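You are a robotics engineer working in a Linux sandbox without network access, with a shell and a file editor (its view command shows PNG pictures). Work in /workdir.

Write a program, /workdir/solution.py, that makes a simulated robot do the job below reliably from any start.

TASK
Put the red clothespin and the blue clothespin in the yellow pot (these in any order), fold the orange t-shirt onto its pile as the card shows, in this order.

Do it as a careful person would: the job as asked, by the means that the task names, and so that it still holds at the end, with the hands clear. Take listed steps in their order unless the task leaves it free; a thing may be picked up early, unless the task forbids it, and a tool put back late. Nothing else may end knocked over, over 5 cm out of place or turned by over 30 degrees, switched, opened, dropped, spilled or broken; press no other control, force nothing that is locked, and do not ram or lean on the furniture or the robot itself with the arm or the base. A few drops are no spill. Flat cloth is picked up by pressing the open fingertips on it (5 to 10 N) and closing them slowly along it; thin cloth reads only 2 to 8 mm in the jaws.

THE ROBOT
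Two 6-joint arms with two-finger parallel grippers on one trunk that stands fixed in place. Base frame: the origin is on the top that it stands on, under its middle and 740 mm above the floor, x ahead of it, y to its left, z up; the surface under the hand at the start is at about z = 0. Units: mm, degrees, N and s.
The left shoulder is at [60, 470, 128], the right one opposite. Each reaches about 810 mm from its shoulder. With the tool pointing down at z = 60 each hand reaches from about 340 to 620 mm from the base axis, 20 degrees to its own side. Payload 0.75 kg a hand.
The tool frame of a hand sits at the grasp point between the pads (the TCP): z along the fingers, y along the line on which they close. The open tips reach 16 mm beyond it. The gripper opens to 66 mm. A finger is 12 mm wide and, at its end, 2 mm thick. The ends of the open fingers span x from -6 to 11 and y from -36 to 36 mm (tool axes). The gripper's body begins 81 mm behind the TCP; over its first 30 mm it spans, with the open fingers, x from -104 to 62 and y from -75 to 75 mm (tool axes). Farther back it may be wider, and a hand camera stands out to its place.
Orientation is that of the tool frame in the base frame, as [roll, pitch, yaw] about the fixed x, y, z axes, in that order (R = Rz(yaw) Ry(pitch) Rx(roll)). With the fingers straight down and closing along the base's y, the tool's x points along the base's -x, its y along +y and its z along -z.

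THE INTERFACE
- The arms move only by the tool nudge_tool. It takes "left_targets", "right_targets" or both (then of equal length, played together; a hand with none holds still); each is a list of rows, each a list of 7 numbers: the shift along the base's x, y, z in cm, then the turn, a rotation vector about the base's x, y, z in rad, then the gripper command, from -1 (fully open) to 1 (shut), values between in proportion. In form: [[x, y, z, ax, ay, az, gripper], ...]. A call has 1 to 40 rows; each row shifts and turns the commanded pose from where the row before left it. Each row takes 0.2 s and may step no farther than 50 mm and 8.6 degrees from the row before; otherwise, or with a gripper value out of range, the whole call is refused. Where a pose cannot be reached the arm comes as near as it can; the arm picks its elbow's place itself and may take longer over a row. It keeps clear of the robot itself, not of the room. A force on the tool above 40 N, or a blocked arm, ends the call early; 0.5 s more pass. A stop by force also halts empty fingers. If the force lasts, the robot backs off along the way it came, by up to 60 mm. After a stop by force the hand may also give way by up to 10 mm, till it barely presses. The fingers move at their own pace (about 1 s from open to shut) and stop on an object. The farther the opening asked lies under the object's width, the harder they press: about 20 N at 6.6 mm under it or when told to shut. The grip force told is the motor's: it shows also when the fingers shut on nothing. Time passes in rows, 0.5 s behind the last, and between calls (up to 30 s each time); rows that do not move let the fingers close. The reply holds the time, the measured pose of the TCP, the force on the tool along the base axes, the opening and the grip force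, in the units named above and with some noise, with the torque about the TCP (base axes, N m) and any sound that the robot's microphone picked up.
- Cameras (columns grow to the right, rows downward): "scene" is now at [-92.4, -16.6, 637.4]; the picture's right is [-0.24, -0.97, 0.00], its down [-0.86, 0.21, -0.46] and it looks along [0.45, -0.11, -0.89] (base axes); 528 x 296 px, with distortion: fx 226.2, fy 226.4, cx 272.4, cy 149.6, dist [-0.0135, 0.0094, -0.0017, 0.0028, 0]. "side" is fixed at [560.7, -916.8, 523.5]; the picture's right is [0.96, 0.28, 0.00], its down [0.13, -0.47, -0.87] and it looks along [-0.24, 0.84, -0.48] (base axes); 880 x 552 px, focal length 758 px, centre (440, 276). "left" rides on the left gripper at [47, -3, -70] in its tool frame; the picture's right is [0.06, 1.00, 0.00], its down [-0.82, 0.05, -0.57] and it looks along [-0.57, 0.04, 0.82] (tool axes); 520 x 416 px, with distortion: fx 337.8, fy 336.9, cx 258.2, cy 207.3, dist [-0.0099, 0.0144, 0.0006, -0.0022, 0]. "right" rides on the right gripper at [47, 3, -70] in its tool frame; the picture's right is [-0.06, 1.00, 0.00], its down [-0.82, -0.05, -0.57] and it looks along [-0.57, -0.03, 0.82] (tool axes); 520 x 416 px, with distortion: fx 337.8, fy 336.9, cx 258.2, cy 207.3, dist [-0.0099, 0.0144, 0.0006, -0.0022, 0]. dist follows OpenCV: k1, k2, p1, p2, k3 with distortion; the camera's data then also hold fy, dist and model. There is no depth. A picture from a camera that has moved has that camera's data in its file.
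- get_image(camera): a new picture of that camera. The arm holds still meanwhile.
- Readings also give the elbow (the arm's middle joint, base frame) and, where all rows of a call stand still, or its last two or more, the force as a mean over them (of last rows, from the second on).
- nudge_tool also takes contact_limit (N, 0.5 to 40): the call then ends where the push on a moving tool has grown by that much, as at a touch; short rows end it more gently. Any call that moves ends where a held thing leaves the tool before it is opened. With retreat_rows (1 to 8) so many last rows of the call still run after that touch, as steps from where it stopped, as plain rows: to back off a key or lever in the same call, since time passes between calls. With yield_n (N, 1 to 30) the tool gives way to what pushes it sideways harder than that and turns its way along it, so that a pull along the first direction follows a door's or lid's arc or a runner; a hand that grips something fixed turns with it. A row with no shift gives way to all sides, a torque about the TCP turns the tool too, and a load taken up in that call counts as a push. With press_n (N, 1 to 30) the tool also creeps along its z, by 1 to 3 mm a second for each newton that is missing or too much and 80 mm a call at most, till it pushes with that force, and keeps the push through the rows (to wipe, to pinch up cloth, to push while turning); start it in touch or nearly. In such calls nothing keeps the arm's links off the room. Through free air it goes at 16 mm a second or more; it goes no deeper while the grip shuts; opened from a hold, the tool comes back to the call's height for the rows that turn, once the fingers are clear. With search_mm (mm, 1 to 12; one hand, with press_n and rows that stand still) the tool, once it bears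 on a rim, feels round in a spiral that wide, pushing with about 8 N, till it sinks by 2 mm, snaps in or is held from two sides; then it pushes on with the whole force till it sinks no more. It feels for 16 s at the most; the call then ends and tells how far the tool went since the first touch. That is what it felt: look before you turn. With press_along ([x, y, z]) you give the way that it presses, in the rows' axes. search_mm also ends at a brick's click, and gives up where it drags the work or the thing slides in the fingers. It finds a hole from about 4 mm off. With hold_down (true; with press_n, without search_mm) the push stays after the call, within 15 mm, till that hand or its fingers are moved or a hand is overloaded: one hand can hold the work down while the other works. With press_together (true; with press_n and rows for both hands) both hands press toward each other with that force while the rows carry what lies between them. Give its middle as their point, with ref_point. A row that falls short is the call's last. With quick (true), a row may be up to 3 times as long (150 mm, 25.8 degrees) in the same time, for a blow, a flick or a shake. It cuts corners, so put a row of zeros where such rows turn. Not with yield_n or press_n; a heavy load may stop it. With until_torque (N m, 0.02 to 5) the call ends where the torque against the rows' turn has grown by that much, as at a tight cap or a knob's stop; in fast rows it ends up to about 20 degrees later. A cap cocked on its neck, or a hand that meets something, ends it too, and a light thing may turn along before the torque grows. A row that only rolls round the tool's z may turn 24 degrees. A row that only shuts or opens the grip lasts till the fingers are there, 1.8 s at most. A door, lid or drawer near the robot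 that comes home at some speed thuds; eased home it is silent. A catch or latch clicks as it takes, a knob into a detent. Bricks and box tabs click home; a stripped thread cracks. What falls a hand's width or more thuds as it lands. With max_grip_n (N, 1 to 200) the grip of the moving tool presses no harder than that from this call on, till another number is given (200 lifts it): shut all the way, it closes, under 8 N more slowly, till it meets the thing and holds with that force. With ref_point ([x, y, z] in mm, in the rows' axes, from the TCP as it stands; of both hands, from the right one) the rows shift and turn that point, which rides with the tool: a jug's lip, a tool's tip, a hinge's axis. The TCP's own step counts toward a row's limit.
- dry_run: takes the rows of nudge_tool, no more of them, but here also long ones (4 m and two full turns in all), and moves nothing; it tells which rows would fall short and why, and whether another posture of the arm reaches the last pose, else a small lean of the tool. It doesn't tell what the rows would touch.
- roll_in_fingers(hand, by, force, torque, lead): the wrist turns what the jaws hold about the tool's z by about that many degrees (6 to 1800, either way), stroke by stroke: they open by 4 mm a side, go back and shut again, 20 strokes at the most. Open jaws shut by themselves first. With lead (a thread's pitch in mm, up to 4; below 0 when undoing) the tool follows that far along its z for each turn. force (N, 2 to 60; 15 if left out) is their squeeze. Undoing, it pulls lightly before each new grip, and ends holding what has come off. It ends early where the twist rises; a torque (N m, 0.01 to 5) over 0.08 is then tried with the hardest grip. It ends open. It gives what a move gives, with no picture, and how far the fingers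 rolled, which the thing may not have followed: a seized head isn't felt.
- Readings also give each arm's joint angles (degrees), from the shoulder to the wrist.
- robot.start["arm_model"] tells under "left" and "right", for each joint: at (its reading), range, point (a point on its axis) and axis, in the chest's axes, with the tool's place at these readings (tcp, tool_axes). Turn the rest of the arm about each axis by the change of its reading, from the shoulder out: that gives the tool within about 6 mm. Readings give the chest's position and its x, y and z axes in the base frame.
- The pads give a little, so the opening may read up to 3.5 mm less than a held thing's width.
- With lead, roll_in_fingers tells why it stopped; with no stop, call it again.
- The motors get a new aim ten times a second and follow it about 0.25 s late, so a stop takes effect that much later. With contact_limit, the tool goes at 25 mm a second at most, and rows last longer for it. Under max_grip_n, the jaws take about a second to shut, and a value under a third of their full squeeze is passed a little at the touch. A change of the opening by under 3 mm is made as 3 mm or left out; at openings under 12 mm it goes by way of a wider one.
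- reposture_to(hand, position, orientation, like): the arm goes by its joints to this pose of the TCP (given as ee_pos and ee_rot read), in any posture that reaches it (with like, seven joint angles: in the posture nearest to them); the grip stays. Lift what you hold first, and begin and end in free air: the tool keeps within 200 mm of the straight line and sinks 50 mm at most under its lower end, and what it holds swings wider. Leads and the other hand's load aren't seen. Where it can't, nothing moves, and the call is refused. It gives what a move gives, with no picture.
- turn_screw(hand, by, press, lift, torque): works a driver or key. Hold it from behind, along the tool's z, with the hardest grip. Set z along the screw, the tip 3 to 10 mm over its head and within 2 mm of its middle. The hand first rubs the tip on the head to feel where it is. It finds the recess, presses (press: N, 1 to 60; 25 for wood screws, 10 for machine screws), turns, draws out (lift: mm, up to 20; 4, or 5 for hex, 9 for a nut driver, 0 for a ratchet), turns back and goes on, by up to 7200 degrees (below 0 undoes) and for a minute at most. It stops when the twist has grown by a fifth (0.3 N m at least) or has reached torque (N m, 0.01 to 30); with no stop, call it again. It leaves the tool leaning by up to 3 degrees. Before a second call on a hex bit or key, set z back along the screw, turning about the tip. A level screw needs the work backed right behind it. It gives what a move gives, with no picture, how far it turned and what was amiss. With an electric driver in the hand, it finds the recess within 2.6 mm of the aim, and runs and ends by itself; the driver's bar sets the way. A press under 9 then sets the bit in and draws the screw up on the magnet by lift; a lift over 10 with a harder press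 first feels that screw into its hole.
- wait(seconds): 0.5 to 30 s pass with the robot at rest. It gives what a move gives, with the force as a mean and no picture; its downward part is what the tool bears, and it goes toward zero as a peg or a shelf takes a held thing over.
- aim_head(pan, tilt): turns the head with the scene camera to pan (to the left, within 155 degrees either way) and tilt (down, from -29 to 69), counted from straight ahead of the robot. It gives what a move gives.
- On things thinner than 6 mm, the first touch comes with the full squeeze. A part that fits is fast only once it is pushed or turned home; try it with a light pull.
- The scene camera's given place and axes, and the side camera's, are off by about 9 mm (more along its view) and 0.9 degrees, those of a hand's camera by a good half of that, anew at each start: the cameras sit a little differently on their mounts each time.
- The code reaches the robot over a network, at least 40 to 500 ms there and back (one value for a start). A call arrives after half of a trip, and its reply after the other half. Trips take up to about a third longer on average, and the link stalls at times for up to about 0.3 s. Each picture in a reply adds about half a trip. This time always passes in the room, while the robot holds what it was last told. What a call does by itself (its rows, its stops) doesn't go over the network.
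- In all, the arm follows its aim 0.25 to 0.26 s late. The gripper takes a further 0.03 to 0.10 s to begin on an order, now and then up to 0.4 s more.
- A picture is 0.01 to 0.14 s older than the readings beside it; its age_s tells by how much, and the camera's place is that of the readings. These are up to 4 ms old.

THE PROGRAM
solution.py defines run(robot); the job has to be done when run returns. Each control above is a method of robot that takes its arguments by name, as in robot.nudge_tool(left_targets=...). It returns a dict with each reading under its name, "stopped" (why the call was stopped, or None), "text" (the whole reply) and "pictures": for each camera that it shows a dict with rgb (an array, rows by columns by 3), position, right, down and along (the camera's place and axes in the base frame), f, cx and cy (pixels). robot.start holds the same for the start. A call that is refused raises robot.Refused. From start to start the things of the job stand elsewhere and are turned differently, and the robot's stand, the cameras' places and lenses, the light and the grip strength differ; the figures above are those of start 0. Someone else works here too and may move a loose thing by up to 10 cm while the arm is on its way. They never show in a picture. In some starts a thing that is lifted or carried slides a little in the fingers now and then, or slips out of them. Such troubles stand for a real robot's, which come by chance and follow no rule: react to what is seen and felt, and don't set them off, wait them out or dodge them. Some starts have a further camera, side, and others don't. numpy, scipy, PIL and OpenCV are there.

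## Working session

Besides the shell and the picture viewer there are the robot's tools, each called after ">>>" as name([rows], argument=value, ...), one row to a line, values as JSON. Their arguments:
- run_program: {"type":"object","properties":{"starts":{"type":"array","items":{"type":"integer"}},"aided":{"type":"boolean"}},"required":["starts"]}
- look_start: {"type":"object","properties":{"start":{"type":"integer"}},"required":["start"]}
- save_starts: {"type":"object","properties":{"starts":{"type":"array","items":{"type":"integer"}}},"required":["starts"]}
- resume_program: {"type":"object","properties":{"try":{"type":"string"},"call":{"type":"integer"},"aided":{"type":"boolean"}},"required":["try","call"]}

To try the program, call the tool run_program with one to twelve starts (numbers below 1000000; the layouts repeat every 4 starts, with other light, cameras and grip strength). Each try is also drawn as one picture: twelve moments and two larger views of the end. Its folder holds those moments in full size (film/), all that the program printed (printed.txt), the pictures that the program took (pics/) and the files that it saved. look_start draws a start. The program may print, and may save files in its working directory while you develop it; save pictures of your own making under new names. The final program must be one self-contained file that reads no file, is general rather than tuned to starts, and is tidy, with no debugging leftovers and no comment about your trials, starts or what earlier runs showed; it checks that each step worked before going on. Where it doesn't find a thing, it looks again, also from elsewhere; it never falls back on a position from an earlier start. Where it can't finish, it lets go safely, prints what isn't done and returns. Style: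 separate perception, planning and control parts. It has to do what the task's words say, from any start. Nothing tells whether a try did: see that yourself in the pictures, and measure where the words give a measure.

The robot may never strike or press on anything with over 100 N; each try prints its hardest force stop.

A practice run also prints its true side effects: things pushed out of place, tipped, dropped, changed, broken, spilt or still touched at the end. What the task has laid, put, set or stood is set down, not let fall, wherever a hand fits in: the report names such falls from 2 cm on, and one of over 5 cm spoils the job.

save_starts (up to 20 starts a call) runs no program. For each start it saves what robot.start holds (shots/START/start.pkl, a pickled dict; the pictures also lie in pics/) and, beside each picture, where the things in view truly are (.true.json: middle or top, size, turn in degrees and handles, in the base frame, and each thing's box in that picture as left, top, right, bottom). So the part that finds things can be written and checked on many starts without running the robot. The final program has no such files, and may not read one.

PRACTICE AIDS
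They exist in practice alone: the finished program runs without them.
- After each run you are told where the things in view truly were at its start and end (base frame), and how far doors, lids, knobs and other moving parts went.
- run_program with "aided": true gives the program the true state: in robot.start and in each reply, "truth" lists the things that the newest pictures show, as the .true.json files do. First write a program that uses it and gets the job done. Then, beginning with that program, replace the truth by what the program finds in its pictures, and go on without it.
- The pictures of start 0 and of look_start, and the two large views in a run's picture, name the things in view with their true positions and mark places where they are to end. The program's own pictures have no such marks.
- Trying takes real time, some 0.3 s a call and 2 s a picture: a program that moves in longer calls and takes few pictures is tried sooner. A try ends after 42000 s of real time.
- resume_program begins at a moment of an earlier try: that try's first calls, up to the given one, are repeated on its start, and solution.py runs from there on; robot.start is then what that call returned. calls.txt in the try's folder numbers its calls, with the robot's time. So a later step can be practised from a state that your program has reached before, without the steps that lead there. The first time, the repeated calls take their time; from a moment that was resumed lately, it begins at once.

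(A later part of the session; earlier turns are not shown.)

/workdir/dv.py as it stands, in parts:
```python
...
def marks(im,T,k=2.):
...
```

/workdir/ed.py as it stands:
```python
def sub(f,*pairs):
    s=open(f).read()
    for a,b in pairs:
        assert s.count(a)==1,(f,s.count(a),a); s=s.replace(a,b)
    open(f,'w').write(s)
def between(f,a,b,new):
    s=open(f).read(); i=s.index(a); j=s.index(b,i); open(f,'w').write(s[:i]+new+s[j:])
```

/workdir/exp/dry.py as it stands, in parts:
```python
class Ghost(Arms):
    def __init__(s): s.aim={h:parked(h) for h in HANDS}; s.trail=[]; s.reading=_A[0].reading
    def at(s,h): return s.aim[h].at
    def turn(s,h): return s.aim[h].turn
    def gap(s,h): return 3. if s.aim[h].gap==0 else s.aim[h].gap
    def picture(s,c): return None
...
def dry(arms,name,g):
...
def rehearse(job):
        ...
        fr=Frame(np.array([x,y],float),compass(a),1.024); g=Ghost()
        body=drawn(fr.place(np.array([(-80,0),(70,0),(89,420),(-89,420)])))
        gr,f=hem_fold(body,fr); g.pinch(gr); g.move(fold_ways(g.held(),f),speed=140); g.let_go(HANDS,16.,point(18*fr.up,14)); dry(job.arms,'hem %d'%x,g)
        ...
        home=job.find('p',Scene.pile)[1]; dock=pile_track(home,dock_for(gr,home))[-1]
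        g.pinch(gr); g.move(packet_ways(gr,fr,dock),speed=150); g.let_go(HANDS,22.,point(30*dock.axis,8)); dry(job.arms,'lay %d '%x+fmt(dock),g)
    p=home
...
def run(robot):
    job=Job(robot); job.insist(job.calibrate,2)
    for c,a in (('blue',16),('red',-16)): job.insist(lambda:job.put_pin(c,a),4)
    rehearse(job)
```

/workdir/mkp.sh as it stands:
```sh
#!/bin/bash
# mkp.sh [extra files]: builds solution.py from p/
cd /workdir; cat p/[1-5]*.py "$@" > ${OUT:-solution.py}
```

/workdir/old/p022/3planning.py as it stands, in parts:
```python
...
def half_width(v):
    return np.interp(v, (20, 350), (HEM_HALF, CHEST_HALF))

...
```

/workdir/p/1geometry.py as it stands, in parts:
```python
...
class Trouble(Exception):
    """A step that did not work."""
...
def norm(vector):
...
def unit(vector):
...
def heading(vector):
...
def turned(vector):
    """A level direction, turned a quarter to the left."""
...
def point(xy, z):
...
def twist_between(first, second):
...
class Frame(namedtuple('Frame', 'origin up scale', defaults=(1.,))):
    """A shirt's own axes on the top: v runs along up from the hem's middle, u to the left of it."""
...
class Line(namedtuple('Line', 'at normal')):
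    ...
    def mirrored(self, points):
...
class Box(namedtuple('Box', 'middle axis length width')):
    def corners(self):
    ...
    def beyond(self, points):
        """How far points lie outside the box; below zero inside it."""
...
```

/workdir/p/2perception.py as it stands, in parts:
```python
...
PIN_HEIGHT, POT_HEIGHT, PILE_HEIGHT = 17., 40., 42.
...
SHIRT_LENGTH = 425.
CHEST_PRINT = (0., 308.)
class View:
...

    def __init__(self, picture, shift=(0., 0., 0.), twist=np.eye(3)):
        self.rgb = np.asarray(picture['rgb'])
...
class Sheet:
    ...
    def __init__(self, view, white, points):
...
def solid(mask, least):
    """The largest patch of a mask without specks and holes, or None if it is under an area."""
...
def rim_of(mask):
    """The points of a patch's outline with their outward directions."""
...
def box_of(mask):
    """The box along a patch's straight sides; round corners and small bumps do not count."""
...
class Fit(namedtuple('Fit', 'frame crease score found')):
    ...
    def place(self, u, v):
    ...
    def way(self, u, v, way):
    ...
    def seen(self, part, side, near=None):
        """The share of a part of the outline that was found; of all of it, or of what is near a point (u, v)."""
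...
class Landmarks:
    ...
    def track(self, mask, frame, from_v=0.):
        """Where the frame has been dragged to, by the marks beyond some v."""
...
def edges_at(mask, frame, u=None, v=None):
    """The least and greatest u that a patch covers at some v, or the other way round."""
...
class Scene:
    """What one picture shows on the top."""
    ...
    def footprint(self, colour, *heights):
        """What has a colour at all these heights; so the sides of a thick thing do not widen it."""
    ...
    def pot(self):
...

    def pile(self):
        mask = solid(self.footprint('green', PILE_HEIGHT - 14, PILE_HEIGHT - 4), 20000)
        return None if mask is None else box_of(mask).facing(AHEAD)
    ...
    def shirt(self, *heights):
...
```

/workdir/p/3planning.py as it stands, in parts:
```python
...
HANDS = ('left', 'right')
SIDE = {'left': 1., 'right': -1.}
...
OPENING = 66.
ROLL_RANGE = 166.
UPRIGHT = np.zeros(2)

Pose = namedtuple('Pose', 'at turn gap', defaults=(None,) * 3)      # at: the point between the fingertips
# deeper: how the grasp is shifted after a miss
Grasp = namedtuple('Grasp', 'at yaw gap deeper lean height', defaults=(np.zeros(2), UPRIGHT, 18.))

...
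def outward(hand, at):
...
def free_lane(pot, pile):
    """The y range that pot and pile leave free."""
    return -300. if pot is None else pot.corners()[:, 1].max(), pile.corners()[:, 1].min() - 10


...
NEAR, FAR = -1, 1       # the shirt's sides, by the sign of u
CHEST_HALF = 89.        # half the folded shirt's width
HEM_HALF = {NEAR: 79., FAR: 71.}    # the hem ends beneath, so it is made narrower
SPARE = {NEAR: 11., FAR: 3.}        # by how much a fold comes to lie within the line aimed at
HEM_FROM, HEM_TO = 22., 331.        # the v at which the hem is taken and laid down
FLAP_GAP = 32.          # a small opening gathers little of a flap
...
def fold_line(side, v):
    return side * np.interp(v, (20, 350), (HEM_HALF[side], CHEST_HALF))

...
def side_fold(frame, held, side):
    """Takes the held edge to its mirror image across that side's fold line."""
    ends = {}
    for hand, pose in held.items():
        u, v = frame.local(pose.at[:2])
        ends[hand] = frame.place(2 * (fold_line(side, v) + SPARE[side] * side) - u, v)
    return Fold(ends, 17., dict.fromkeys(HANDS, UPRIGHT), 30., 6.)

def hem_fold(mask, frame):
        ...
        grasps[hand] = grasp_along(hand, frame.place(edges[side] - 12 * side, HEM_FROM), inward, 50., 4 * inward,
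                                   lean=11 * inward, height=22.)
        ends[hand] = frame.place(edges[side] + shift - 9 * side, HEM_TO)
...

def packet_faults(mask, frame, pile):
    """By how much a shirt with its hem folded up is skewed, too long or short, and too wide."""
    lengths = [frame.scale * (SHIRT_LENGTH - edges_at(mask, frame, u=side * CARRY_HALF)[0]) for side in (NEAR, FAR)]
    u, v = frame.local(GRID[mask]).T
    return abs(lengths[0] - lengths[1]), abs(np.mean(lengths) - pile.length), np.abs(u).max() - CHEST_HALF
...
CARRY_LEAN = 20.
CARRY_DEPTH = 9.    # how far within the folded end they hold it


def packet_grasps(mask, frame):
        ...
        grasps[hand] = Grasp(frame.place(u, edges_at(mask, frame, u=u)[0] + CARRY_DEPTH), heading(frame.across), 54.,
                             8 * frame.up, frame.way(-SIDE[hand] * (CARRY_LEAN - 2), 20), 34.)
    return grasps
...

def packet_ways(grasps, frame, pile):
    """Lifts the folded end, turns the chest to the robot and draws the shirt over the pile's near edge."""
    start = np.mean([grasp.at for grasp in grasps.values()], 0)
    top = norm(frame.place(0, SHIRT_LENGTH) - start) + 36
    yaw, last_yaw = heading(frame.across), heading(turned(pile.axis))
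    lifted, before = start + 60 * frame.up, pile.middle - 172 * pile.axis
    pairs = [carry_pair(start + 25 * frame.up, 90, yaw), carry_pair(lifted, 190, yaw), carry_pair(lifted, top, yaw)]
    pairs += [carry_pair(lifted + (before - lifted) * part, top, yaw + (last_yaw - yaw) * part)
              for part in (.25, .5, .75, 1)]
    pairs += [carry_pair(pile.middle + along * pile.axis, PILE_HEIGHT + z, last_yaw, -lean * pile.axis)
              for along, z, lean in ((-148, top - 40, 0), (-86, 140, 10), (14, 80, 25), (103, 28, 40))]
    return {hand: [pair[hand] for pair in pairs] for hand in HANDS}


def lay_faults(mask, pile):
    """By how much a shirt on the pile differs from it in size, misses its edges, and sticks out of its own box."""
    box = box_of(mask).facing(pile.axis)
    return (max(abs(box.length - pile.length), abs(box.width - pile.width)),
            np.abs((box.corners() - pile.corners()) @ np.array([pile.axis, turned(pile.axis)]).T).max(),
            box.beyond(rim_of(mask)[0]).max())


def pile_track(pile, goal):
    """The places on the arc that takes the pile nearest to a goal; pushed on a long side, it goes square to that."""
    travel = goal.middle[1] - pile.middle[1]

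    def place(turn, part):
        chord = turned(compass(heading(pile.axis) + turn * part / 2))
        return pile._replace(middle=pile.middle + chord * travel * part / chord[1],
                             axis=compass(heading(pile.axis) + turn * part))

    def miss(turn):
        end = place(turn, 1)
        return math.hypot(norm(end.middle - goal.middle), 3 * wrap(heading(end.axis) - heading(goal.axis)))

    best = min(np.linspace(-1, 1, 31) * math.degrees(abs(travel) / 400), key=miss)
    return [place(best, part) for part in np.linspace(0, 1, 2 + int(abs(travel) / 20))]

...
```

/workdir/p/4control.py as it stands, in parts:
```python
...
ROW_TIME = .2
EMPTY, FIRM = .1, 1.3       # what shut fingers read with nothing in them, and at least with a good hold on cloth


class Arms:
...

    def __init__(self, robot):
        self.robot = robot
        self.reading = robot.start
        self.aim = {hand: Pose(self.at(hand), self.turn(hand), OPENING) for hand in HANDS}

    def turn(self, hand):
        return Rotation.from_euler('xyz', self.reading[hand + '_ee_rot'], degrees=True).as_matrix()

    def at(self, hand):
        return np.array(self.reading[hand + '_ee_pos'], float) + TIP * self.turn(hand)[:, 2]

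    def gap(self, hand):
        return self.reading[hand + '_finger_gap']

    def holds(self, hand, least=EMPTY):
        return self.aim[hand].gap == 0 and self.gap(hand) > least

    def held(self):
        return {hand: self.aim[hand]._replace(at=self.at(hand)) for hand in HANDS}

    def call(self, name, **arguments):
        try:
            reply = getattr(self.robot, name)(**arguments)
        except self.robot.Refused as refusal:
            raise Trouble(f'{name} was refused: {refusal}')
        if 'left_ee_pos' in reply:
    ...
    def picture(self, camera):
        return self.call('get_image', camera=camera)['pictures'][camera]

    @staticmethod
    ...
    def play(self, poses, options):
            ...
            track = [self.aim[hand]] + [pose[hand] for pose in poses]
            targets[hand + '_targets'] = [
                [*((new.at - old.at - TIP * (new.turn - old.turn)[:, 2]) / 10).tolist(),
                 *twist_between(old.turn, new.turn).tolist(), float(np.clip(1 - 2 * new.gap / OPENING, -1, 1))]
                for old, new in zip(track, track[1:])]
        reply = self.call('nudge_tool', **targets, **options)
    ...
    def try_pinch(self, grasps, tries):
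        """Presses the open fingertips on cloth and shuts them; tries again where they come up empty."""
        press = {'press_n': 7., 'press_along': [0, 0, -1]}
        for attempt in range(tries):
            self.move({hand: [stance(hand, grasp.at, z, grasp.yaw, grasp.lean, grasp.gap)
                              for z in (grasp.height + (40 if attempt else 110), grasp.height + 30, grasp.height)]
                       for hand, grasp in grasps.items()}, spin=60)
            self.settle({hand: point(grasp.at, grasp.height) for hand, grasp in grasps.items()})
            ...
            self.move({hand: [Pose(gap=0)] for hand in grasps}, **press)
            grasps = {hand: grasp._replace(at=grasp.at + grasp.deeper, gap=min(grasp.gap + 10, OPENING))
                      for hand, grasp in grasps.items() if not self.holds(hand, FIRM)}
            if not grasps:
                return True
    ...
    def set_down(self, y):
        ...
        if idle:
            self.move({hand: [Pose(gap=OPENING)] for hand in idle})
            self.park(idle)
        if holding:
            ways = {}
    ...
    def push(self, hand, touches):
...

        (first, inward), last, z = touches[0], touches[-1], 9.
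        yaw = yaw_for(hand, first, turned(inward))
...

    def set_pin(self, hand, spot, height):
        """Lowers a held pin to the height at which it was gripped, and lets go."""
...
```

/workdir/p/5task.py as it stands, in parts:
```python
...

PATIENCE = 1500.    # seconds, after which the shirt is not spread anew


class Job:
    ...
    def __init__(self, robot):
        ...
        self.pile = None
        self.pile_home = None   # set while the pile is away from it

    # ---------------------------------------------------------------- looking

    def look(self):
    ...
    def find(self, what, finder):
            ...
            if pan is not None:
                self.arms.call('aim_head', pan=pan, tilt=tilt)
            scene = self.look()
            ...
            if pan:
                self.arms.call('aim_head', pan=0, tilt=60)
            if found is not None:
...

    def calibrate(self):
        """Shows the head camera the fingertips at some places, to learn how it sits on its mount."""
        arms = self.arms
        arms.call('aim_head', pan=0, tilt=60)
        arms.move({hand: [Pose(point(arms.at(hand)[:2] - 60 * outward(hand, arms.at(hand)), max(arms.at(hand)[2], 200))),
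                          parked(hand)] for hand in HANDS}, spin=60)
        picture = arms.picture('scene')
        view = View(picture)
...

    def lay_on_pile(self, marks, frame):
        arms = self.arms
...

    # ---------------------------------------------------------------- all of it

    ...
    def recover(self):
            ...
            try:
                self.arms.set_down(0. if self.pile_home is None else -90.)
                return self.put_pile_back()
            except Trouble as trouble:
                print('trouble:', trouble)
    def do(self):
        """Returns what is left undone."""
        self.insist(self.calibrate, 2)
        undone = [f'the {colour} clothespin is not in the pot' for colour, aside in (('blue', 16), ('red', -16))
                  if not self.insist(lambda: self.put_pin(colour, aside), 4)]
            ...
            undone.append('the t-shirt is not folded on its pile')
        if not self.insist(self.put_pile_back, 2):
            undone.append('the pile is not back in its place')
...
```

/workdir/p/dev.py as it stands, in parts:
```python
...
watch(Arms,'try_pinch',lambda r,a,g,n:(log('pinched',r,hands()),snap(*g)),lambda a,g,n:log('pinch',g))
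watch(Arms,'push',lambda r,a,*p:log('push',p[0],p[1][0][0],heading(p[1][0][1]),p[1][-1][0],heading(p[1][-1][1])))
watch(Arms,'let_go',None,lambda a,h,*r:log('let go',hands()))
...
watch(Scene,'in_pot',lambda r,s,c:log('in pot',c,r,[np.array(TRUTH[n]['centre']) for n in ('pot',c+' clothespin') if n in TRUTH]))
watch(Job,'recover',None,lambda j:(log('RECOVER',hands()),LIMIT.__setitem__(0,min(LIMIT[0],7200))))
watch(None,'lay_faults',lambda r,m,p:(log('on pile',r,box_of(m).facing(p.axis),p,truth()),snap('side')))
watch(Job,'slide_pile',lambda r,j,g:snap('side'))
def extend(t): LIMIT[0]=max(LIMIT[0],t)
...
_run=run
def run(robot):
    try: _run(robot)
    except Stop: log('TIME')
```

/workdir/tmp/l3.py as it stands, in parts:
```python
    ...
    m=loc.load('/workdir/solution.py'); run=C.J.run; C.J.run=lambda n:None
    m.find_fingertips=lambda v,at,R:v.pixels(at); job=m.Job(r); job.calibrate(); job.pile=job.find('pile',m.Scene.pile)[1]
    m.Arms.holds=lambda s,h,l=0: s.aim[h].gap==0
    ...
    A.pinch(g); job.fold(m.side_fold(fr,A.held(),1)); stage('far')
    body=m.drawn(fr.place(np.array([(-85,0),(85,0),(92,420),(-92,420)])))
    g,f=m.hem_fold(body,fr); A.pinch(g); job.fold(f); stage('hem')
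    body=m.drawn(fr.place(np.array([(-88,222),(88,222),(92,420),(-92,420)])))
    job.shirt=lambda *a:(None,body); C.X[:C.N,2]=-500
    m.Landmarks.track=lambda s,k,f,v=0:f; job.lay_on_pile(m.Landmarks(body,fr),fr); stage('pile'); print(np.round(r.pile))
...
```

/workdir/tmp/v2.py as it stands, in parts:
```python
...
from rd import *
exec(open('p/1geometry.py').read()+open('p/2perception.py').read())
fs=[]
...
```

```bash
cd /workdir && mkdir -p old/p024 && cp p/* old/p024/ && python3 - <<'E'
from ed import *
P='p/3planning.py'
sub(P,
("""# deeper: how the grasp is shifted after a miss
Grasp = namedtuple('Grasp', 'at yaw gap deeper lean height', defaults=(np.zeros(2), UPRIGHT, 18.))""",
"""# deeper: how the grasp is shifted after a miss; firm: what the shut fingers read with all the layers wanted
Grasp = namedtuple('Grasp', 'at yaw gap deeper lean height firm', defaults=(np.zeros(2), UPRIGHT, 18., FIRM))"""),
("ROLL_RANGE = 166.\n","EMPTY, FIRM = .1, 1.3       # what shut fingers read with nothing in them, and at least with a good hold on cloth\nROLL_RANGE = 166.\n"),
("""    return -300. if pot is None else pot.corners()[:, 1].max(), pile.corners()[:, 1].min() - 10
""","""    ys = np.concatenate([box.corners()[:, 1] for box in (pot, pile) if box])
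    return ys[ys < 0].max(initial=-330.), ys[ys > 0].min(initial=330.) - 10
"""),
("""CHEST_HALF = 89.        # half the folded shirt's width
HEM_HALF = {NEAR: 79., FAR: 71.}    # the hem ends beneath, so it is made narrower
""","""CHEST_HALF = 88.        # half the folded shirt's width
HEM_HALF = 58.          # the hem ends beneath and spreads on the way, so it is made narrower
"""),
("HEM_FROM, HEM_TO = 22., 331.","HEM_FROM, HEM_TO = 22., 330."),
("(HEM_HALF[side], CHEST_HALF)","(HEM_HALF, CHEST_HALF)"),
("""    ends = {}
    for hand, pose in held.items():
        u, v = frame.local(pose.at[:2])
        ends[hand] = frame.place(2 * (fold_line(side, v) + SPARE[side] * side) - u, v)
    return""","""    hem, chest = (frame.place(fold_line(side, v) + SPARE[side] * side, v) for v in (20, 350))
    line = Line(hem, turned(unit(chest - hem)))
    ends = {hand: line.mirrored(pose.at[:2]) for hand, pose in held.items()}
    return"""),
("lean=11 * inward, height=22.)","lean=17 * inward, height=24., firm=2.3)"),
("CARRY_DEPTH = 9.    # how far within the folded end they hold it\n",
"""CARRY_DEPTH = 11.   # how far within the folded end they hold it
END_LEAD = 4.       # how far the folded end is ahead of the fingertips that draw it
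"""),
("frame.way(-SIDE[hand] * (CARRY_LEAN - 2), 20), 34.)","frame.way(-SIDE[hand] * (CARRY_LEAN - 2), 20), 34., 4.4)"),
("int(abs(travel) / 20)","int(abs(travel) / 35)"),
)
between(P,"def packet_ways","def pile_track",'''def packet_ways(grasps, frame, pile):
    """Lifts the folded end, turns the chest to the robot and leans the shirt against the pile's near edge."""
    start = np.mean([grasp.at for grasp in grasps.values()], 0)
    top = norm(frame.place(0, SHIRT_LENGTH) - start) + 38
    yaw, last_yaw = heading(frame.across), heading(turned(pile.axis))
    lifted, before = start + 60 * frame.up, pile.middle - 172 * pile.axis
    pairs = [carry_pair(start + 25 * frame.up, 90, yaw), carry_pair(lifted, 190, yaw), carry_pair(lifted, top, yaw)]
    pairs += [carry_pair(lifted + (before - lifted) * part, top, yaw + (last_yaw - yaw) * part)
              for part in (.25, .5, .75, 1)]
    pairs += [pair_over(pile, -148, top - 40, 0), pair_over(pile, -86, 140, 10)]
    return {hand: [pair[hand] for pair in pairs] for hand in HANDS}


def drawing_pairs(pile, length):
    """The stops at which a folded shirt of some length is drawn farther onto the pile, till it lies on its middle."""
    last = .6 * length - 19
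    return [pair_over(pile, *stop) for stop in ((14, 76, 25), (last - 30, 28, 38), (last, 22, 40), (last, 22, 40))]


def drawing_miss(mask, pile, hand, goal, at):
    """How far a hand's part of the folded end is from where it should be, along the pile and in height."""
    end = edges_at(mask, Frame(pile.middle, pile.axis), u=SIDE[hand] * (CARRY_HALF - 14))[1]
    short = (goal[:2] - pile.middle) @ pile.axis + END_LEAD - end
    return np.clip(point(short * pile.axis, goal[2] - at[2]), -25, 25)


def lay_faults(mask, pile):
    """By how much a shirt on the pile differs from it in size, misses its edges, and sticks out of its own box."""
    rim = rim_of(mask)[0]
    local = Frame(pile.middle, pile.axis).local(rim)
    full = np.array([pile.width + 14, pile.length + 18])        # with its rounded sides and its collar's points
    misses = np.array([local.max(0), -local.min(0)]) - full / 2
    return np.abs(misses.sum(0)).max(), np.abs(misses).max(), box_of(mask).beyond(rim).max()


''')
sub(P,("def packet_ways",'''def pair_over(pile, along, above, lean):
    return carry_pair(pile.middle + along * pile.axis, PILE_HEIGHT + above, heading(turned(pile.axis)), -lean * pile.axis)


def packet_ways'''))

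C='p/4control.py'
sub(C,("EMPTY, FIRM = .1, 1.3       # what shut fingers read with nothing in them, and at least with a good hold on cloth\n","MIRROR = np.diag([1., -1., 1.])\n"))
between(C,"    def __init__","    def holds",'''    def __init__(self, robot):
        self.robot = robot
        self.reading = robot.start
        self.axes = np.eye(3)
        self.names = {'left': 'left', 'right': 'right', 'scene': 'scene'}
        self.aim = {hand: Pose(self.at(hand), self.turn(hand), OPENING) for hand in HANDS}

    def mirror(self):
        """Swaps left and right in all that is read and commanded from now on."""
        self.axes = MIRROR @ self.axes
        self.names.update(left=self.names['right'], right=self.names['left'])
        self.aim = {OTHER[hand]: Pose(MIRROR @ at, MIRROR @ turn @ MIRROR, gap)
                    for hand, (at, turn, gap) in self.aim.items()}

    def turn(self, hand):
        angles = self.reading[self.names[hand] + '_ee_rot']
        return self.axes @ Rotation.from_euler('xyz', angles, degrees=True).as_matrix() @ self.axes

    def at(self, hand):
        return self.axes @ self.reading[self.names[hand] + '_ee_pos'] + TIP * self.turn(hand)[:, 2]

    def gap(self, hand):
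        return self.reading[self.names[hand] + '_finger_gap']

''')
sub(C,("""        return self.call('get_image', camera=camera)['pictures'][camera]
""","""        picture = self.call('get_image', camera=self.names[camera])['pictures'][self.names[camera]]
        return {**picture, **{name: self.axes @ picture[name] for name in ('position', 'right', 'down', 'along')}}

    def aim_head(self, pan=0, tilt=60):
        self.call('aim_head', pan=pan * float(self.axes[1, 1]), tilt=tilt)
"""),
("""            targets[hand + '_targets'] = [
                [*((new.at - old.at - TIP * (new.turn - old.turn)[:, 2]) / 10).tolist(),
                 *twist_between(old.turn, new.turn).tolist(), float(np.clip(1 - 2 * new.gap / OPENING, -1, 1))]
""","""            targets[self.names[hand] + '_targets'] = [
                [*(self.axes @ (new.at - old.at - TIP * (new.turn - old.turn)[:, 2]) / 10).tolist(),
                 *twist_between(self.axes @ old.turn, self.axes @ new.turn).tolist(),
                 float(np.clip(1 - 2 * new.gap / OPENING, -1, 1))]
"""),
("""            grasps = {hand: grasp._replace(at=grasp.at + grasp.deeper, gap=min(grasp.gap + 10, OPENING))
                      for hand, grasp in grasps.items() if not self.holds(hand, FIRM)}
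""","""            grasps = {hand: grasp._replace(at=grasp.at + grasp.deeper, gap=min(grasp.gap + 10, OPENING),
                                           firm=max(grasp.firm - 1.2, FIRM))
                      for hand, grasp in grasps.items() if not self.holds(hand, grasp.firm)}
"""),
("tries again where they come up empty","tries again where they get too little"),
("""            self.move({hand: [Pose(gap=OPENING)] for hand in idle})
            self.park(idle)
""","""            self.let_go(idle, OPENING)
"""))
between(C,"        (first, inward), last, z","    def set_pin",'''        (first, inward), last = touches[0], touches[-1]
        yaw = yaw_for(hand, first, turned(inward))
        self.move({hand: [pose(touches[0], 45, height) for height in (140, 28)]}, spin=60)
        self.move({hand: [Pose()] * 9}, press_n=4., press_along=[0, 0, -1])
        z = height = np.clip(self.at(hand)[2], 0, 16) + 12      # leaned fingers that rub the top dig in
        for touch, back in [(touches[0], 45), (touches[0], 40)] + [(touch, 0) for touch in touches]:
            self.move({hand: [pose(touch, back, z)]}, speed=120)
            z += .7 * (height - self.at(hand)[2])
        self.move({hand: [pose(last, 25, z + 8), pose(last, 40, 150)]})
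        self.park([hand])

''')

sub('p/2perception.py',("""    def pile(self):
        mask = solid(self.footprint('green', PILE_HEIGHT - 14, PILE_HEIGHT - 4), 20000)""","""    def pile(self, least=20000):
        mask = solid(self.footprint('green', PILE_HEIGHT - 14, PILE_HEIGHT - 4), least)"""))

T='p/5task.py'
sub(T,("""        self.pile_home = None   # set while the pile is away from it
""","""        self.pile_home = None
        self.pile_away = False
        self.lays = 0
"""),
("""                self.arms.call('aim_head', pan=pan, tilt=tilt)""","""                self.arms.aim_head(pan, tilt)"""),
("""                self.arms.call('aim_head', pan=0, tilt=60)""","""                self.arms.aim_head()"""),
('''    def calibrate(self):
        """Shows the head camera the fingertips at some places, to learn how it sits on its mount."""
        arms = self.arms
        arms.call('aim_head', pan=0, tilt=60)
        arms.move({hand: [Pose(point(arms.at(hand)[:2] - 60 * outward(hand, arms.at(hand)), max(arms.at(hand)[2], 200))),
                          parked(hand)] for hand in HANDS}, spin=60)
''','''    def get_ready(self):
        """Clears the view; where the pile stands on the right, the job is done in mirror image."""
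        arms = self.arms
        arms.aim_head()
        arms.move({hand: [Pose(point(at[:2] - 60 * outward(hand, at), max(at[2], 200))), parked(hand)]
                   for hand, (at, _, _) in arms.held().items()}, spin=60)
        if self.find('the pile', Scene.pile)[1].middle[1] < 0:
            arms.mirror()

    def calibrate(self):
        """Shows the head camera the fingertips at some places, to learn how it sits on its mount."""
        arms = self.arms
'''),
("        self.insist(self.calibrate, 2)\n","        self.insist(self.get_ready, 2)\n        self.insist(self.calibrate, 2)\n"),
("self.insist(self.put_pile_back, 2)","self.insist(self.put_pile_back, 3)"))
between(T,"    def lay_on_pile","    # ---------------------------------------------------------------- all of it",'''    def draw_onto_pile(self, length):
        """Draws the held shirt on, stop by stop, and corrects each hand by where its folded end is seen."""
        arms, shifts = self.arms, {hand: np.zeros(3) for hand in HANDS}
        for pair in drawing_pairs(self.pile, length):
            arms.carry({hand: [pose._replace(at=pose.at + shifts[hand])] for hand, pose in pair.items()}, speed=150)
            scene = self.shirt(arms.at(HEM_HAND)[2])[0]
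            for hand, pose in pair.items():
                at = arms.at(hand)
                shifts[hand] += drawing_miss(scene.footprint('orange', at[2] + 3), self.pile, hand, pose.at, at)
        arms.let_go(HANDS, 22., point(30 * self.pile.axis, 8))

    def lay_on_pile(self, marks, frame):
        arms = self.arms
        self.pile = self.find('the pile', Scene.pile)[1]
        self.pile_home, self.pile_away = self.pile_home or self.pile, True
        self.slide_pile(dock_for(packet_grasps(self.shirt(4, 16)[1], frame), self.pile))
        mask = self.shirt(4, 16)[1]
        frame = marks.track(mask, frame, CHEST_PRINT[1])
        grasps = packet_grasps(mask, frame)
        arms.pinch(grasps)
        arms.carry(packet_ways(grasps, frame, self.pile), speed=150)
        self.pile = self.pile._replace(middle=self.pile.middle + 2 * self.pile.axis)
        self.draw_onto_pile(np.mean(packet_lengths(mask, frame)))
        scene, mask = self.shirt(PILE_HEIGHT + 7, PILE_HEIGHT + 25)
        excess = max(np.subtract(lay_faults(mask, self.pile), LAY_LIMITS))
        self.lays += 1
        if excess > 2 * (self.lays - 1) or scene.pile(5000):
            raise Trouble('the t-shirt does not lie neatly on the pile')

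    def put_pile_back(self):
        if self.pile_away:
            self.slide_pile(self.pile_home)
            self.pile_away = False

    def do_shirt(self):
        self.put_pile_back()
        self.pile = self.pile or self.find('the pile', Scene.pile)[1]
        self.lay_on_pile(*self.fold_up())

''')
sub(T,("""                self.arms.set_down(0. if self.pile_home is None else -90.)
                return self.put_pile_back()
""","""                return self.arms.set_down(-90. if self.pile_away else 0.)
"""),
("PATIENCE = 1500.    # seconds, after which the shirt is not spread anew\n","PATIENCE = 1500.    # seconds, after which the shirt is not spread anew\nLAY_LIMITS = 20., 19., 14.      # for the size, the edges and what sticks out\n"))
sub(P,('''def packet_faults(mask, frame, pile):
    """By how much a shirt with its hem folded up is skewed, too long or short, and too wide."""
    lengths = [frame.scale * (SHIRT_LENGTH - edges_at(mask, frame, u=side * CARRY_HALF)[0]) for side in (NEAR, FAR)]
''','''def packet_lengths(mask, frame):
    """From the collar to the folded end, on either side."""
    return [frame.scale * (SHIRT_LENGTH - edges_at(mask, frame, u=side * CARRY_HALF)[0]) for side in (NEAR, FAR)]


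def packet_faults(mask, frame, pile):
    """By how much a shirt with its hem folded up is skewed, too long or short, and too wide."""
    lengths = packet_lengths(mask, frame)
'''))
E
grep -h ' fit ' runs/024_start4[4-7]/log.txt | awk '{print $8}' | tail -20 | tr '\n' ' '; sed -n 1,200p loc.py | head -60
```

```text
s1.035 s1.026 s1.010 s1.006 s0.993 s0.997 s0.998 s1.003 s0.977 s1.015 s1.002 s0.999 s0.995 s1.016 s1.007 s1.006 s0.996 s1.044 s1.032 s1.022 import sys,os,time,importlib.util
os.environ['OMP_NUM_THREADS']=os.environ['OPENBLAS_NUM_THREADS']='1'
sys.path.insert(0,'/workdir/sim')
import robot as RB, cloth as C, numpy as np, cv2
def load(path='/workdir/solution.py'):
    sp=importlib.util.spec_from_file_location('sol',path); m=importlib.util.module_from_spec(sp); sp.loader.exec_module(m); return m
def play(seed,path='/workdir/solution.py',fn='run',**kw):
    out=f'/workdir/loc/{seed}'; r=RB.Robot(seed,out=out,**kw); os.chdir(out); t=time.time(); m=load(path)
    try: getattr(m,fn)(r)
    finally: os.chdir('/workdir')
    print(seed,'sim %.0f real %.0f'%(r.t,time.time()-t),r.warn[:8]); return r
if __name__=='__main__':
    for s in sys.argv[1:]: play(int(s),aided=True).movie(f'/workdir/tmp/m{s}.png')
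```

```bash
cd /workdir && python3 - <<'E'
from ed import *
sub('p/3planning.py',("max(initial=-330.), ys[ys > 0].min(initial=330.)","max(initial=-330.), ys[ys > 0].min(initial=360.)"))
sub('p/5task.py',("scene.footprint('orange', at[2] + 3)","scene.shirt(at[2] + 3)"))
sub('p/4control.py',("""        for attempt in range(tries):
""","""        for attempt in range(tries):
            if attempt:
                self.move({hand: [Pose(gap=grasp.gap - 10)] for hand, grasp in grasps.items()})
"""))
sub('p/dev.py',("watch(Job,'slide_pile'","watch(None,'drawing_miss',lambda r,m,p,h,g,a:log('draw',h,r,'goal',g,'at',a))\nwatch(Job,'slide_pile'"),
("log('push',p[0],p[1][0][0],heading(p[1][0][1]),p[1][-1][0],heading(p[1][-1][1]))","log('push',p[0],p[1][0][0],heading(p[1][0][1]),p[1][-1][0],heading(p[1][-1][1]))"),
("watch(Job,'recover',None,lambda j:(log('RECOVER',hands()),LIMIT.__setitem__(0,min(LIMIT[0],7200))))",
 "watch(Job,'recover',None,lambda j:(log('RECOVER',hands()),j.lays or LIMIT.__setitem__(0,min(LIMIT[0],7200))))\nREDO=False\ndef _stop(j):\n    if j.lays and not REDO: raise Stop\nwatch(Job,'fold_up',None,_stop)"))
sub('exp/dry.py',("def __init__(s): s.aim","def __init__(s): s.axes=np.eye(3); s.aim"),
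("[(-80,0),(70,0),(89,420),(-89,420)]","[(-62,0),(60,0),(92,420),(-92,420)]"),
("    def gap(s,h): return 3. if","    def gap(s,h): return 6. if"),
("g.move(packet_ways(gr,fr,dock),speed=150);","g.move(packet_ways(gr,fr,dock),speed=150); [g.move({h:[q._replace(at=q.at+point(22*dock.axis,8))] for h,q in p.items()}) for p in drawing_pairs(dock,212)];"),
("job=Job(robot); job.insist(job.calibrate,2)\n    for c,a in (('blue',16),('red',-16)): job.insist(lambda:job.put_pin(c,a),4)\n    rehearse(job)",
 "job=Job(robot); job.get_ready(); job.insist(job.calibrate,2); rehearse(job)"))
sub('tmp/l3.py',("job=m.Job(r); job.calibrate()","job=m.Job(r); job.get_ready(); job.calibrate()"),
("job.shirt=lambda *a:(None,body)","m.drawing_miss=lambda *a:np.zeros(3); sc.pile=lambda *a:None; job.shirt=lambda *a:(sc,body)"),
("[(-85,0),(85,0),(92,420),(-92,420)]","[(-64,0),(62,0),(92,420),(-92,420)]"))
E
./mkp.sh && ./py tmp/l3.py 0 2 3
```

```text
0 cal t23 []
0 unfold t72 []
0 diag side t94 []
0 side t109 []
[array([-101.,   21.]), array([-133.,  357.])]
0 near t115 []
0 far t129 []
0 hem t146 [(130.9, 'hands collide'), (131.7, 'hands collide'), (131.9, 'hands collide')]
0 pile t195 [(173.2, 'hands collide'), (173.4, 'hands collide'), (173.6, 'hands collide'), (177.1, 'left body hits table'), (177.1, 'hands collide')]
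[287. 151.  88.]
0 back t232 []
[295. 397.  88.]
2 cal t19 []
2 unfold t65 []
2 diag side t85 []
2 side t100 []
[array([-107.,   20.]), array([-139.,  357.])]
2 near t105 []
2 far t117 []
2 hem t133 [(119.8, 'hands collide'), (120.6, 'hands collide'), (120.8, 'hands collide')]
2 pile t178 [(157.8, 'hands collide'), (158.0, 'hands collide'), (158.2, 'hands collide'), (161.3, 'left body hits table'), (161.3, 'hands collide')]
[327. 146.  82.]
2 back t211 []
[364. 411.  82.]
3 cal t17 []
3 unfold t60 []
3 diag side t80 []
3 side t94 []
[array([-106.,   13.]), array([-140.,  349.])]
3 near t99 []
3 far t111 []
3 hem t126 [(112.9, 'hands collide'), (113.7, 'hands collide'), (113.9, 'hands collide')]
3 pile t169 [(149.9, 'hands collide'), (150.1, 'hands collide'), (150.3, 'hands collide'), (153.3, 'left body hits table'), (153.3, 'hands collide')]
[336. 131.  93.]
3 back t202 []
[318. 442.  93.]
```

```bash
cd /workdir && grep -n "body hits\|hands collide" -B6 sim/robot.py | head -60; python3 - <<'E'
from ed import *
s=open('exp/dry.py').read()
s=s[:s.index('def run(robot)')]+'''def run(robot):
    job=Job(robot); A=job.arms; job.get_ready(); A.mirror(); job.insist(job.calibrate,2)
    for c,a in (('blue',16),('red',-16)): job.insist(lambda:job.put_pin(c,a),4)
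    A.mirror(); job.camera=(MIRROR@job.camera[0],MIRROR@job.camera[1]@MIRROR); rehearse(job)
    job.pile=job.pile_home=job.find('p',Scene.pile)[1]; sc,mask=job.shirt(4)
    h,g=heap_grasp(mask,job.edge,job.pile); A.grab(h,g); A.move({h:[Pose(A.aim[h].at+120*UP),stance(h,(380,-170),200,heading(outward(h,np.array([380,-170])))),Pose(np.array([380.,-170,90]))]}); A.let_go([h],60.)
    job.pile_away=True
    job.insist(lambda:job.slide_pile(job.pile._replace(middle=np.array([DOCK_X,135.]),axis=compass(DOCK_HEADING))),2)
    job.insist(job.put_pile_back,2)
'''
open('exp/dry.py','w').write(s)
E
./mkp.sh p/dev.py exp/dry.py && python3 -c "compile(open('solution.py').read(),'s','exec')"
```

```text
148-        for n in pr: s.h[n].cp=s.h[n].p.copy()
149-        return s.reply()
150-    def collide(s):
151-        B=[]
152-        for n,h in s.h.items():
153-            pts=h.p+np.array([(x,y,z) for x in(-104,-20,62) for y in(-75,0,75) for z in(-81,-111)]+[(0,0,z) for z in(0,-40,-150,-200)])@h.R.T; B.append(pts)
154:            if any(q[2]<s.surface(q[:2]) for q in pts): s.warning(n+' body hits table')
155-            e=s.elbow(n); w=h.p-200*h.R[:,2]; q=np.vstack([pts,e+(w-e)*np.linspace(0,1,8)[:,None]])
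156-            if (np.hypot(q[:,0]+q[:,2]*.2,q[:,1])<np.where(q[:,2]<90,50,30)).any(): s.warning(n+' hits post')
157:        if np.linalg.norm(B[0][:,None]-B[1],axis=2).min()<35: s.warning('hands collide')
```

>>> run_program(starts=[56,57,58,59], aided=true)

```text
start 56: the program ran to its end; ended at 228 s after 184 calls; force stops 0; side effects: tee pile was pushed out of place; picture: runs/025_start56/film.png
truly, at the start (base frame, mm): red clothespin middle [393.0, -392.0, 9.0], turned 75.0 degrees; yellow pot top [259.0, -334.0, 4.0], turned 101.0 degrees; blue clothespin middle [389.0, -339.0, 9.0], turned 91.0 degrees; orange t-shirt middle [283.0, -14.0, 33.0], its own corners (two of the hem, then the upper outer ends) [[362.0, -7.0, 1.0], [290.0, -19.0, 1.0], [232.0, 85.0, 1.0], [337.0, -90.0, 1.0]], the middle of its top edge [197.0, 9.0, 5.0], 20% lying open; folded green t-shirt middle [298.0, 400.0, 31.0], turned 88.0 degrees; folded blue t-shirt middle [288.0, 399.0, 10.0], turned 85.0 degrees; pot middle [259.0, -334.0, 20.0], turned 101.0 degrees
truly, at the end (base frame, mm): red clothespin middle [257.0, -321.0, 13.0], turned 99.0 degrees; yellow pot top [259.0, -334.0, 4.0], turned 101.0 degrees; blue clothespin middle [260.0, -352.0, 13.0], turned 99.0 degrees; orange t-shirt middle [402.0, -168.0, 40.0], its own corners (two of the hem, then the upper outer ends) [[468.0, -174.0, 2.0], [409.0, -184.0, 11.0], [384.0, -95.0, 1.0], [427.0, -184.0, 1.0]], the middle of its top edge [353.0, -149.0, 2.0], 15% lying open; pot middle [259.0, -334.0, 20.0], turned 101.0 degrees; folded green t-shirt middle [300.0, 392.0, 10.0], turned 84.0 degrees; folded blue t-shirt middle [314.0, 569.0, 20.0], turned 80.0 degrees

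start 57: the program ran to its end; ended at 256 s after 205 calls; force stops 1, the hardest at 40 N; side effects: tee pile was pushed out of place; picture: runs/025_start57/film.png
truly, at the start (base frame, mm): red clothespin middle [408.0, -382.0, 9.0], turned 75.0 degrees; yellow pot top [251.0, -377.0, 4.0], turned 71.0 degrees; blue clothespin middle [385.0, -325.0, 9.0], turned 90.0 degrees; orange t-shirt middle [284.0, -12.0, 34.0], its own corners (two of the hem, then the upper outer ends) [[278.0, -53.0, 1.0], [258.0, -3.0, 2.0], [277.0, 103.0, 1.0], [343.0, -49.0, 1.0]], the middle of its top edge [276.0, 24.0, 44.0], 18% lying open; folded green t-shirt middle [318.0, 414.0, 31.0], turned 73.0 degrees; pot middle [251.0, -377.0, 20.0], turned 71.0 degrees; folded blue t-shirt middle [308.0, 412.0, 10.0], turned 70.0 degrees
truly, at the end (base frame, mm): red clothespin middle [257.0, -362.0, 13.0], turned 67.0 degrees; yellow pot top [251.0, -377.0, 4.0], turned 70.0 degrees; blue clothespin middle [243.0, -397.0, 13.0], turned 66.0 degrees; orange t-shirt middle [380.0, -166.0, 35.0], its own corners (two of the hem, then the upper outer ends) [[361.0, -184.0, 1.0], [339.0, -147.0, 1.0], [410.0, -102.0, 1.0], [450.0, -202.0, 1.0]], the middle of its top edge [387.0, -125.0, 53.0], 20% lying open; pot middle [251.0, -377.0, 20.0], turned 70.0 degrees; folded green t-shirt middle [314.0, 402.0, 10.0], turned 69.0 degrees; folded blue t-shirt middle [379.0, 568.0, 17.0], turned 65.0 degrees

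start 58: the program ran to its end; ended at 133 s after 120 calls; force stops 0; side effects: none; picture: runs/025_start58/film.png
truly, at the start (base frame, mm): red clothespin middle [405.0, -373.0, 9.0], turned 99.0 degrees; yellow pot top [251.0, -357.0, 4.0], turned 81.0 degrees; blue clothespin middle [386.0, -312.0, 9.0], turned 82.0 degrees; orange t-shirt middle [287.0, 14.0, 33.0], its own corners (two of the hem, then the upper outer ends) [[208.0, 7.0, 1.0], [280.0, 19.0, 1.0], [338.0, -85.0, 1.0], [233.0, 90.0, 1.0]], the middle of its top edge [373.0, -9.0, 5.0], 20% lying open; pot middle [251.0, -357.0, 20.0], turned 81.0 degrees; folding card middle [-160.0, 28.0, 133.0], turned 91.0 degrees
truly, at the end (base frame, mm): red clothespin middle [253.0, -338.0, 13.0], turned 86.0 degrees; yellow pot top [251.0, -357.0, 4.0], turned 81.0 degrees; blue clothespin middle [246.0, -369.0, 13.0], turned 85.0 degrees; orange t-shirt middle [367.0, -133.0, 30.0], its own corners (two of the hem, then the upper outer ends) [[358.0, -215.0, 2.0], [404.0, -172.0, 9.0], [350.0, -178.0, 1.0], [249.0, -101.0, 1.0]], the middle of its top edge [406.0, -14.0, 7.0], 24% lying open; pot middle [251.0, -357.0, 20.0], turned 81.0 degrees; folded green t-shirt middle [361.0, 422.0, 31.0], turned 82.0 degrees; folded blue t-shirt middle [353.0, 423.0, 10.0], turned 76.0 degrees

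start 59: the program ran to its end; ended at 177 s after 143 calls; force stops 0; side effects: tee pile was pushed out of place; tee pile was pushed out of place; picture: runs/025_start59/film.png
truly, at the start (base frame, mm): red clothespin middle [345.0, -358.0, 9.0], turned 103.0 degrees; yellow pot top [180.0, -294.0, 4.0], turned 83.0 degrees; blue clothespin middle [332.0, -272.0, 9.0], turned 76.0 degrees; orange t-shirt middle [236.0, 62.0, 34.0], its own corners (two of the hem, then the upper outer ends) [[242.0, 103.0, 1.0], [262.0, 53.0, 2.0], [243.0, -53.0, 1.0], [177.0, 99.0, 1.0]], the middle of its top edge [244.0, 26.0, 44.0], 18% lying open; folded green t-shirt middle [334.0, 453.0, 31.0], turned 93.0 degrees; folded blue t-shirt middle [324.0, 448.0, 10.0], turned 90.0 degrees; pot middle [180.0, -294.0, 20.0], turned 83.0 degrees
truly, at the end (base frame, mm): red clothespin middle [181.0, -277.0, 13.0], turned 87.0 degrees; yellow pot top [180.0, -294.0, 4.0], turned 83.0 degrees; blue clothespin middle [183.0, -312.0, 13.0], turned 86.0 degrees; orange t-shirt middle [370.0, -158.0, 36.0], its own corners (two of the hem, then the upper outer ends) [[410.0, -133.0, 2.0], [383.0, -181.0, 2.0], [336.0, -243.0, 1.0], [303.0, -113.0, 1.0]], the middle of its top edge [375.0, -207.0, 70.0], 19% lying open; pot middle [180.0, -294.0, 20.0], turned 83.0 degrees; folded green t-shirt middle [358.0, 448.0, 10.0], turned 79.0 degrees; folded blue t-shirt middle [384.0, 625.0, 20.0], turned 77.0 degrees
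truly, parts that move: green mailer left front ear turns from 90 (shut) to 0 (open) degrees: -0 at the start, -0 to -0 on the way, -0 at the end; green mailer left inner wall turns from 90 (shut) to 0 (open) degrees: 0 at the start, 0 to 0 on the way, 0 at the end; green mailer left wall top turns from 90 (shut) to 0 (open) degrees: 0 at the start, 0 to 0 on the way, 0 at the end; green mailer left outer wall turns from 90 (shut) to 0 (open) degrees: -0 at the start, -0 to -0 on the way, -0 at the end; green mailer right front ear turns from 90 (shut) to 0 (open) degrees: -0 at the start, -0 to -0 on the way, -0 at the end; green mailer front wall turns from 90 (shut) to 0 (open) degrees: 0 at the start, 0 to 0 on the way, 0 at the end; green mailer right wall top turns from 90 (shut) to 0 (open) degrees: 0 at the start, 0 to 0 on the way, 0 at the end; green mailer right outer wall turns from 90 (shut) to 0 (open) degrees: -0 at the start, -0 to -0 on the way, -0 at the end
```

```bash
cd /workdir
for s in 56 57 58 59; do echo == $s; grep -v 'pin \|way \|in pot' runs/025_start$s/log.txt | cut -c1-230 | head -24; done
```

```text
== 56
#17 t19 r0 camera [2,2,1] 6 res 0.3
#58 t62 r3 pinch {l:G([308,176] y-88 g50) r:G([200,173] y92 g50)}
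#58 t62 r3 pinched True 
#58 t62 r3 let go 
#58 t62 r3 DRY hem 254 every row is in reach
#59 t62 r3 pinch {l:G([324,-41] y2 g54) r:G([200,-47] y2 g54)}
#59 t62 r3 pinched True 
#59 t62 r3 let go 
#59 t62 r3 DRY lay 254 box([271,130] -9 208x172) every row is in reach
#59 t62 r3 pinch {l:G([328,196] y-86 g50) r:G([224,189] y94 g50)}
#59 t62 r3 pinched True 
#59 t62 r3 let go 
#59 t62 r3 DRY hem 275 every row is in reach
#60 t62 r3 pinch {l:G([354,-21] y3 g54) r:G([230,-29] y3 g54)}
#60 t62 r3 pinched True 
#60 t62 r3 let go 
#60 t62 r3 DRY lay 275 box([275,147] -8 208x172) every row is in reach
#60 t62 r3 pinch {l:G([290,175] y-92 g50) r:G([184,180] y87 g50)}
#60 t62 r3 pinched True 
#60 t62 r3 let go 
#60 t62 r3 DRY hem 240 every row is in reach
#61 t62 r3 pinch {l:G([289,-43] y-3 g54) r:G([165,-37] y-3 g54)}
#61 t62 r3 pinched True 
#61 t62 r3 let go 
== 57
#17 t18 r0 camera [-6,3,8] 7 res 0.7
#57 t62 r3 pinch {l:G([308,176] y-88 g50) r:G([200,173] y92 g50)}
#57 t62 r3 pinched True 
#57 t62 r3 let go 
#57 t62 r3 DRY hem 254 every row is in reach
#58 t62 r3 pinch {l:G([324,-41] y2 g54) r:G([200,-47] y2 g54)}
#58 t62 r3 pinched True 
#58 t62 r3 let go 
#58 t62 r3 DRY lay 254 box([263,130] -5 209x172) every row is in reach
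#58 t62 r3 pinch {l:G([328,196] y-86 g50) r:G([224,189] y94 g50)}
#58 t62 r3 pinched True 
#58 t62 r3 let go 
#58 t62 r3 DRY hem 275 every row is in reach
#59 t62 r3 pinch {l:G([354,-21] y3 g54) r:G([230,-29] y3 g54)}
#59 t62 r3 pinched True 
#59 t62 r3 let go 
#59 t62 r3 DRY lay 275 box([265,147] -6 208x172) every row is in reach
#59 t62 r3 pinch {l:G([290,175] y-92 g50) r:G([184,180] y87 g50)}
#59 t62 r3 pinched True 
#59 t62 r3 let go 
#59 t62 r3 DRY hem 240 every row is in reach
#60 t62 r3 pinch {l:G([289,-43] y-3 g54) r:G([165,-37] y-3 g54)}
#60 t62 r3 pinched True 
#60 t62 r3 let go 
== 58
#17 t18 r0 camera [3,-3,-6] 6 res 0.4
#58 t60 r2 pinch {l:G([308,176] y-88 g50) r:G([200,173] y92 g50)}
#58 t60 r2 pinched True 
#58 t60 r2 let go 
#58 t60 r3 DRY hem 254 every row is in reach
#59 t60 r3 pinch {l:G([324,-41] y2 g54) r:G([200,-47] y2 g54)}
#59 t60 r3 pinched True 
#59 t60 r3 let go 
#59 t60 r3 DRY lay 254 box([304,130] -18 207x169) every row is in reach
#59 t60 r3 pinch {l:G([328,196] y-86 g50) r:G([224,189] y94 g50)}
#59 t60 r3 pinched True 
#59 t60 r3 let go 
#59 t60 r3 DRY hem 275 every row is in reach
#60 t60 r3 pinch {l:G([354,-21] y3 g54) r:G([230,-29] y3 g54)}
#60 t60 r3 pinched True 
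#60 t60 r3 let go 
#60 t60 r3 DRY lay 275 box([309,146] -17 207x169) every row is in reach
#60 t60 r3 pinch {l:G([290,175] y-92 g50) r:G([184,180] y87 g50)}
#60 t60 r3 pinched True 
#60 t60 r3 let go 
#60 t60 r3 DRY hem 240 every row is in reach
#61 t60 r3 pinch {l:G([289,-43] y-3 g54) r:G([165,-37] y-3 g54)}
#61 t60 r3 pinched True 
#61 t60 r3 let go 
== 59
#17 t20 r0 camera [2,-1,6] 4 res 0.5
#58 t66 r3 pinch {l:G([308,176] y-88 g50) r:G([200,173] y92 g50)}
#58 t66 r3 pinched True 
#58 t66 r3 let go 
#58 t66 r3 DRY hem 254 every row is in reach
#59 t66 r3 pinch {l:G([324,-41] y2 g54) r:G([200,-47] y2 g54)}
#59 t66 r3 pinched True 
#59 t66 r3 let go 
#59 t66 r3 DRY lay 254 box([299,130] -19 211x174) every row is in reach
#59 t66 r3 pinch {l:G([328,196] y-86 g50) r:G([224,189] y94 g50)}
#59 t66 r3 pinched True 
#59 t66 r3 let go 
#59 t66 r3 DRY hem 275 every row is in reach
#60 t66 r3 pinch {l:G([354,-21] y3 g54) r:G([230,-29] y3 g54)}
#60 t66 r3 pinched True 
#60 t66 r3 let go 
#60 t66 r3 DRY lay 275 box([304,149] -17 212x174) every row is in reach
#60 t66 r3 pinch {l:G([290,175] y-92 g50) r:G([184,180] y87 g50)}
#60 t66 r3 pinched True 
#60 t66 r3 let go 
#60 t66 r3 DRY hem 240 every row is in reach
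#61 t66 r3 pinch {l:G([289,-43] y-3 g54) r:G([165,-37] y-3 g54)}
#61 t66 r3 pinched True 
#61 t66 r3 let go 
```

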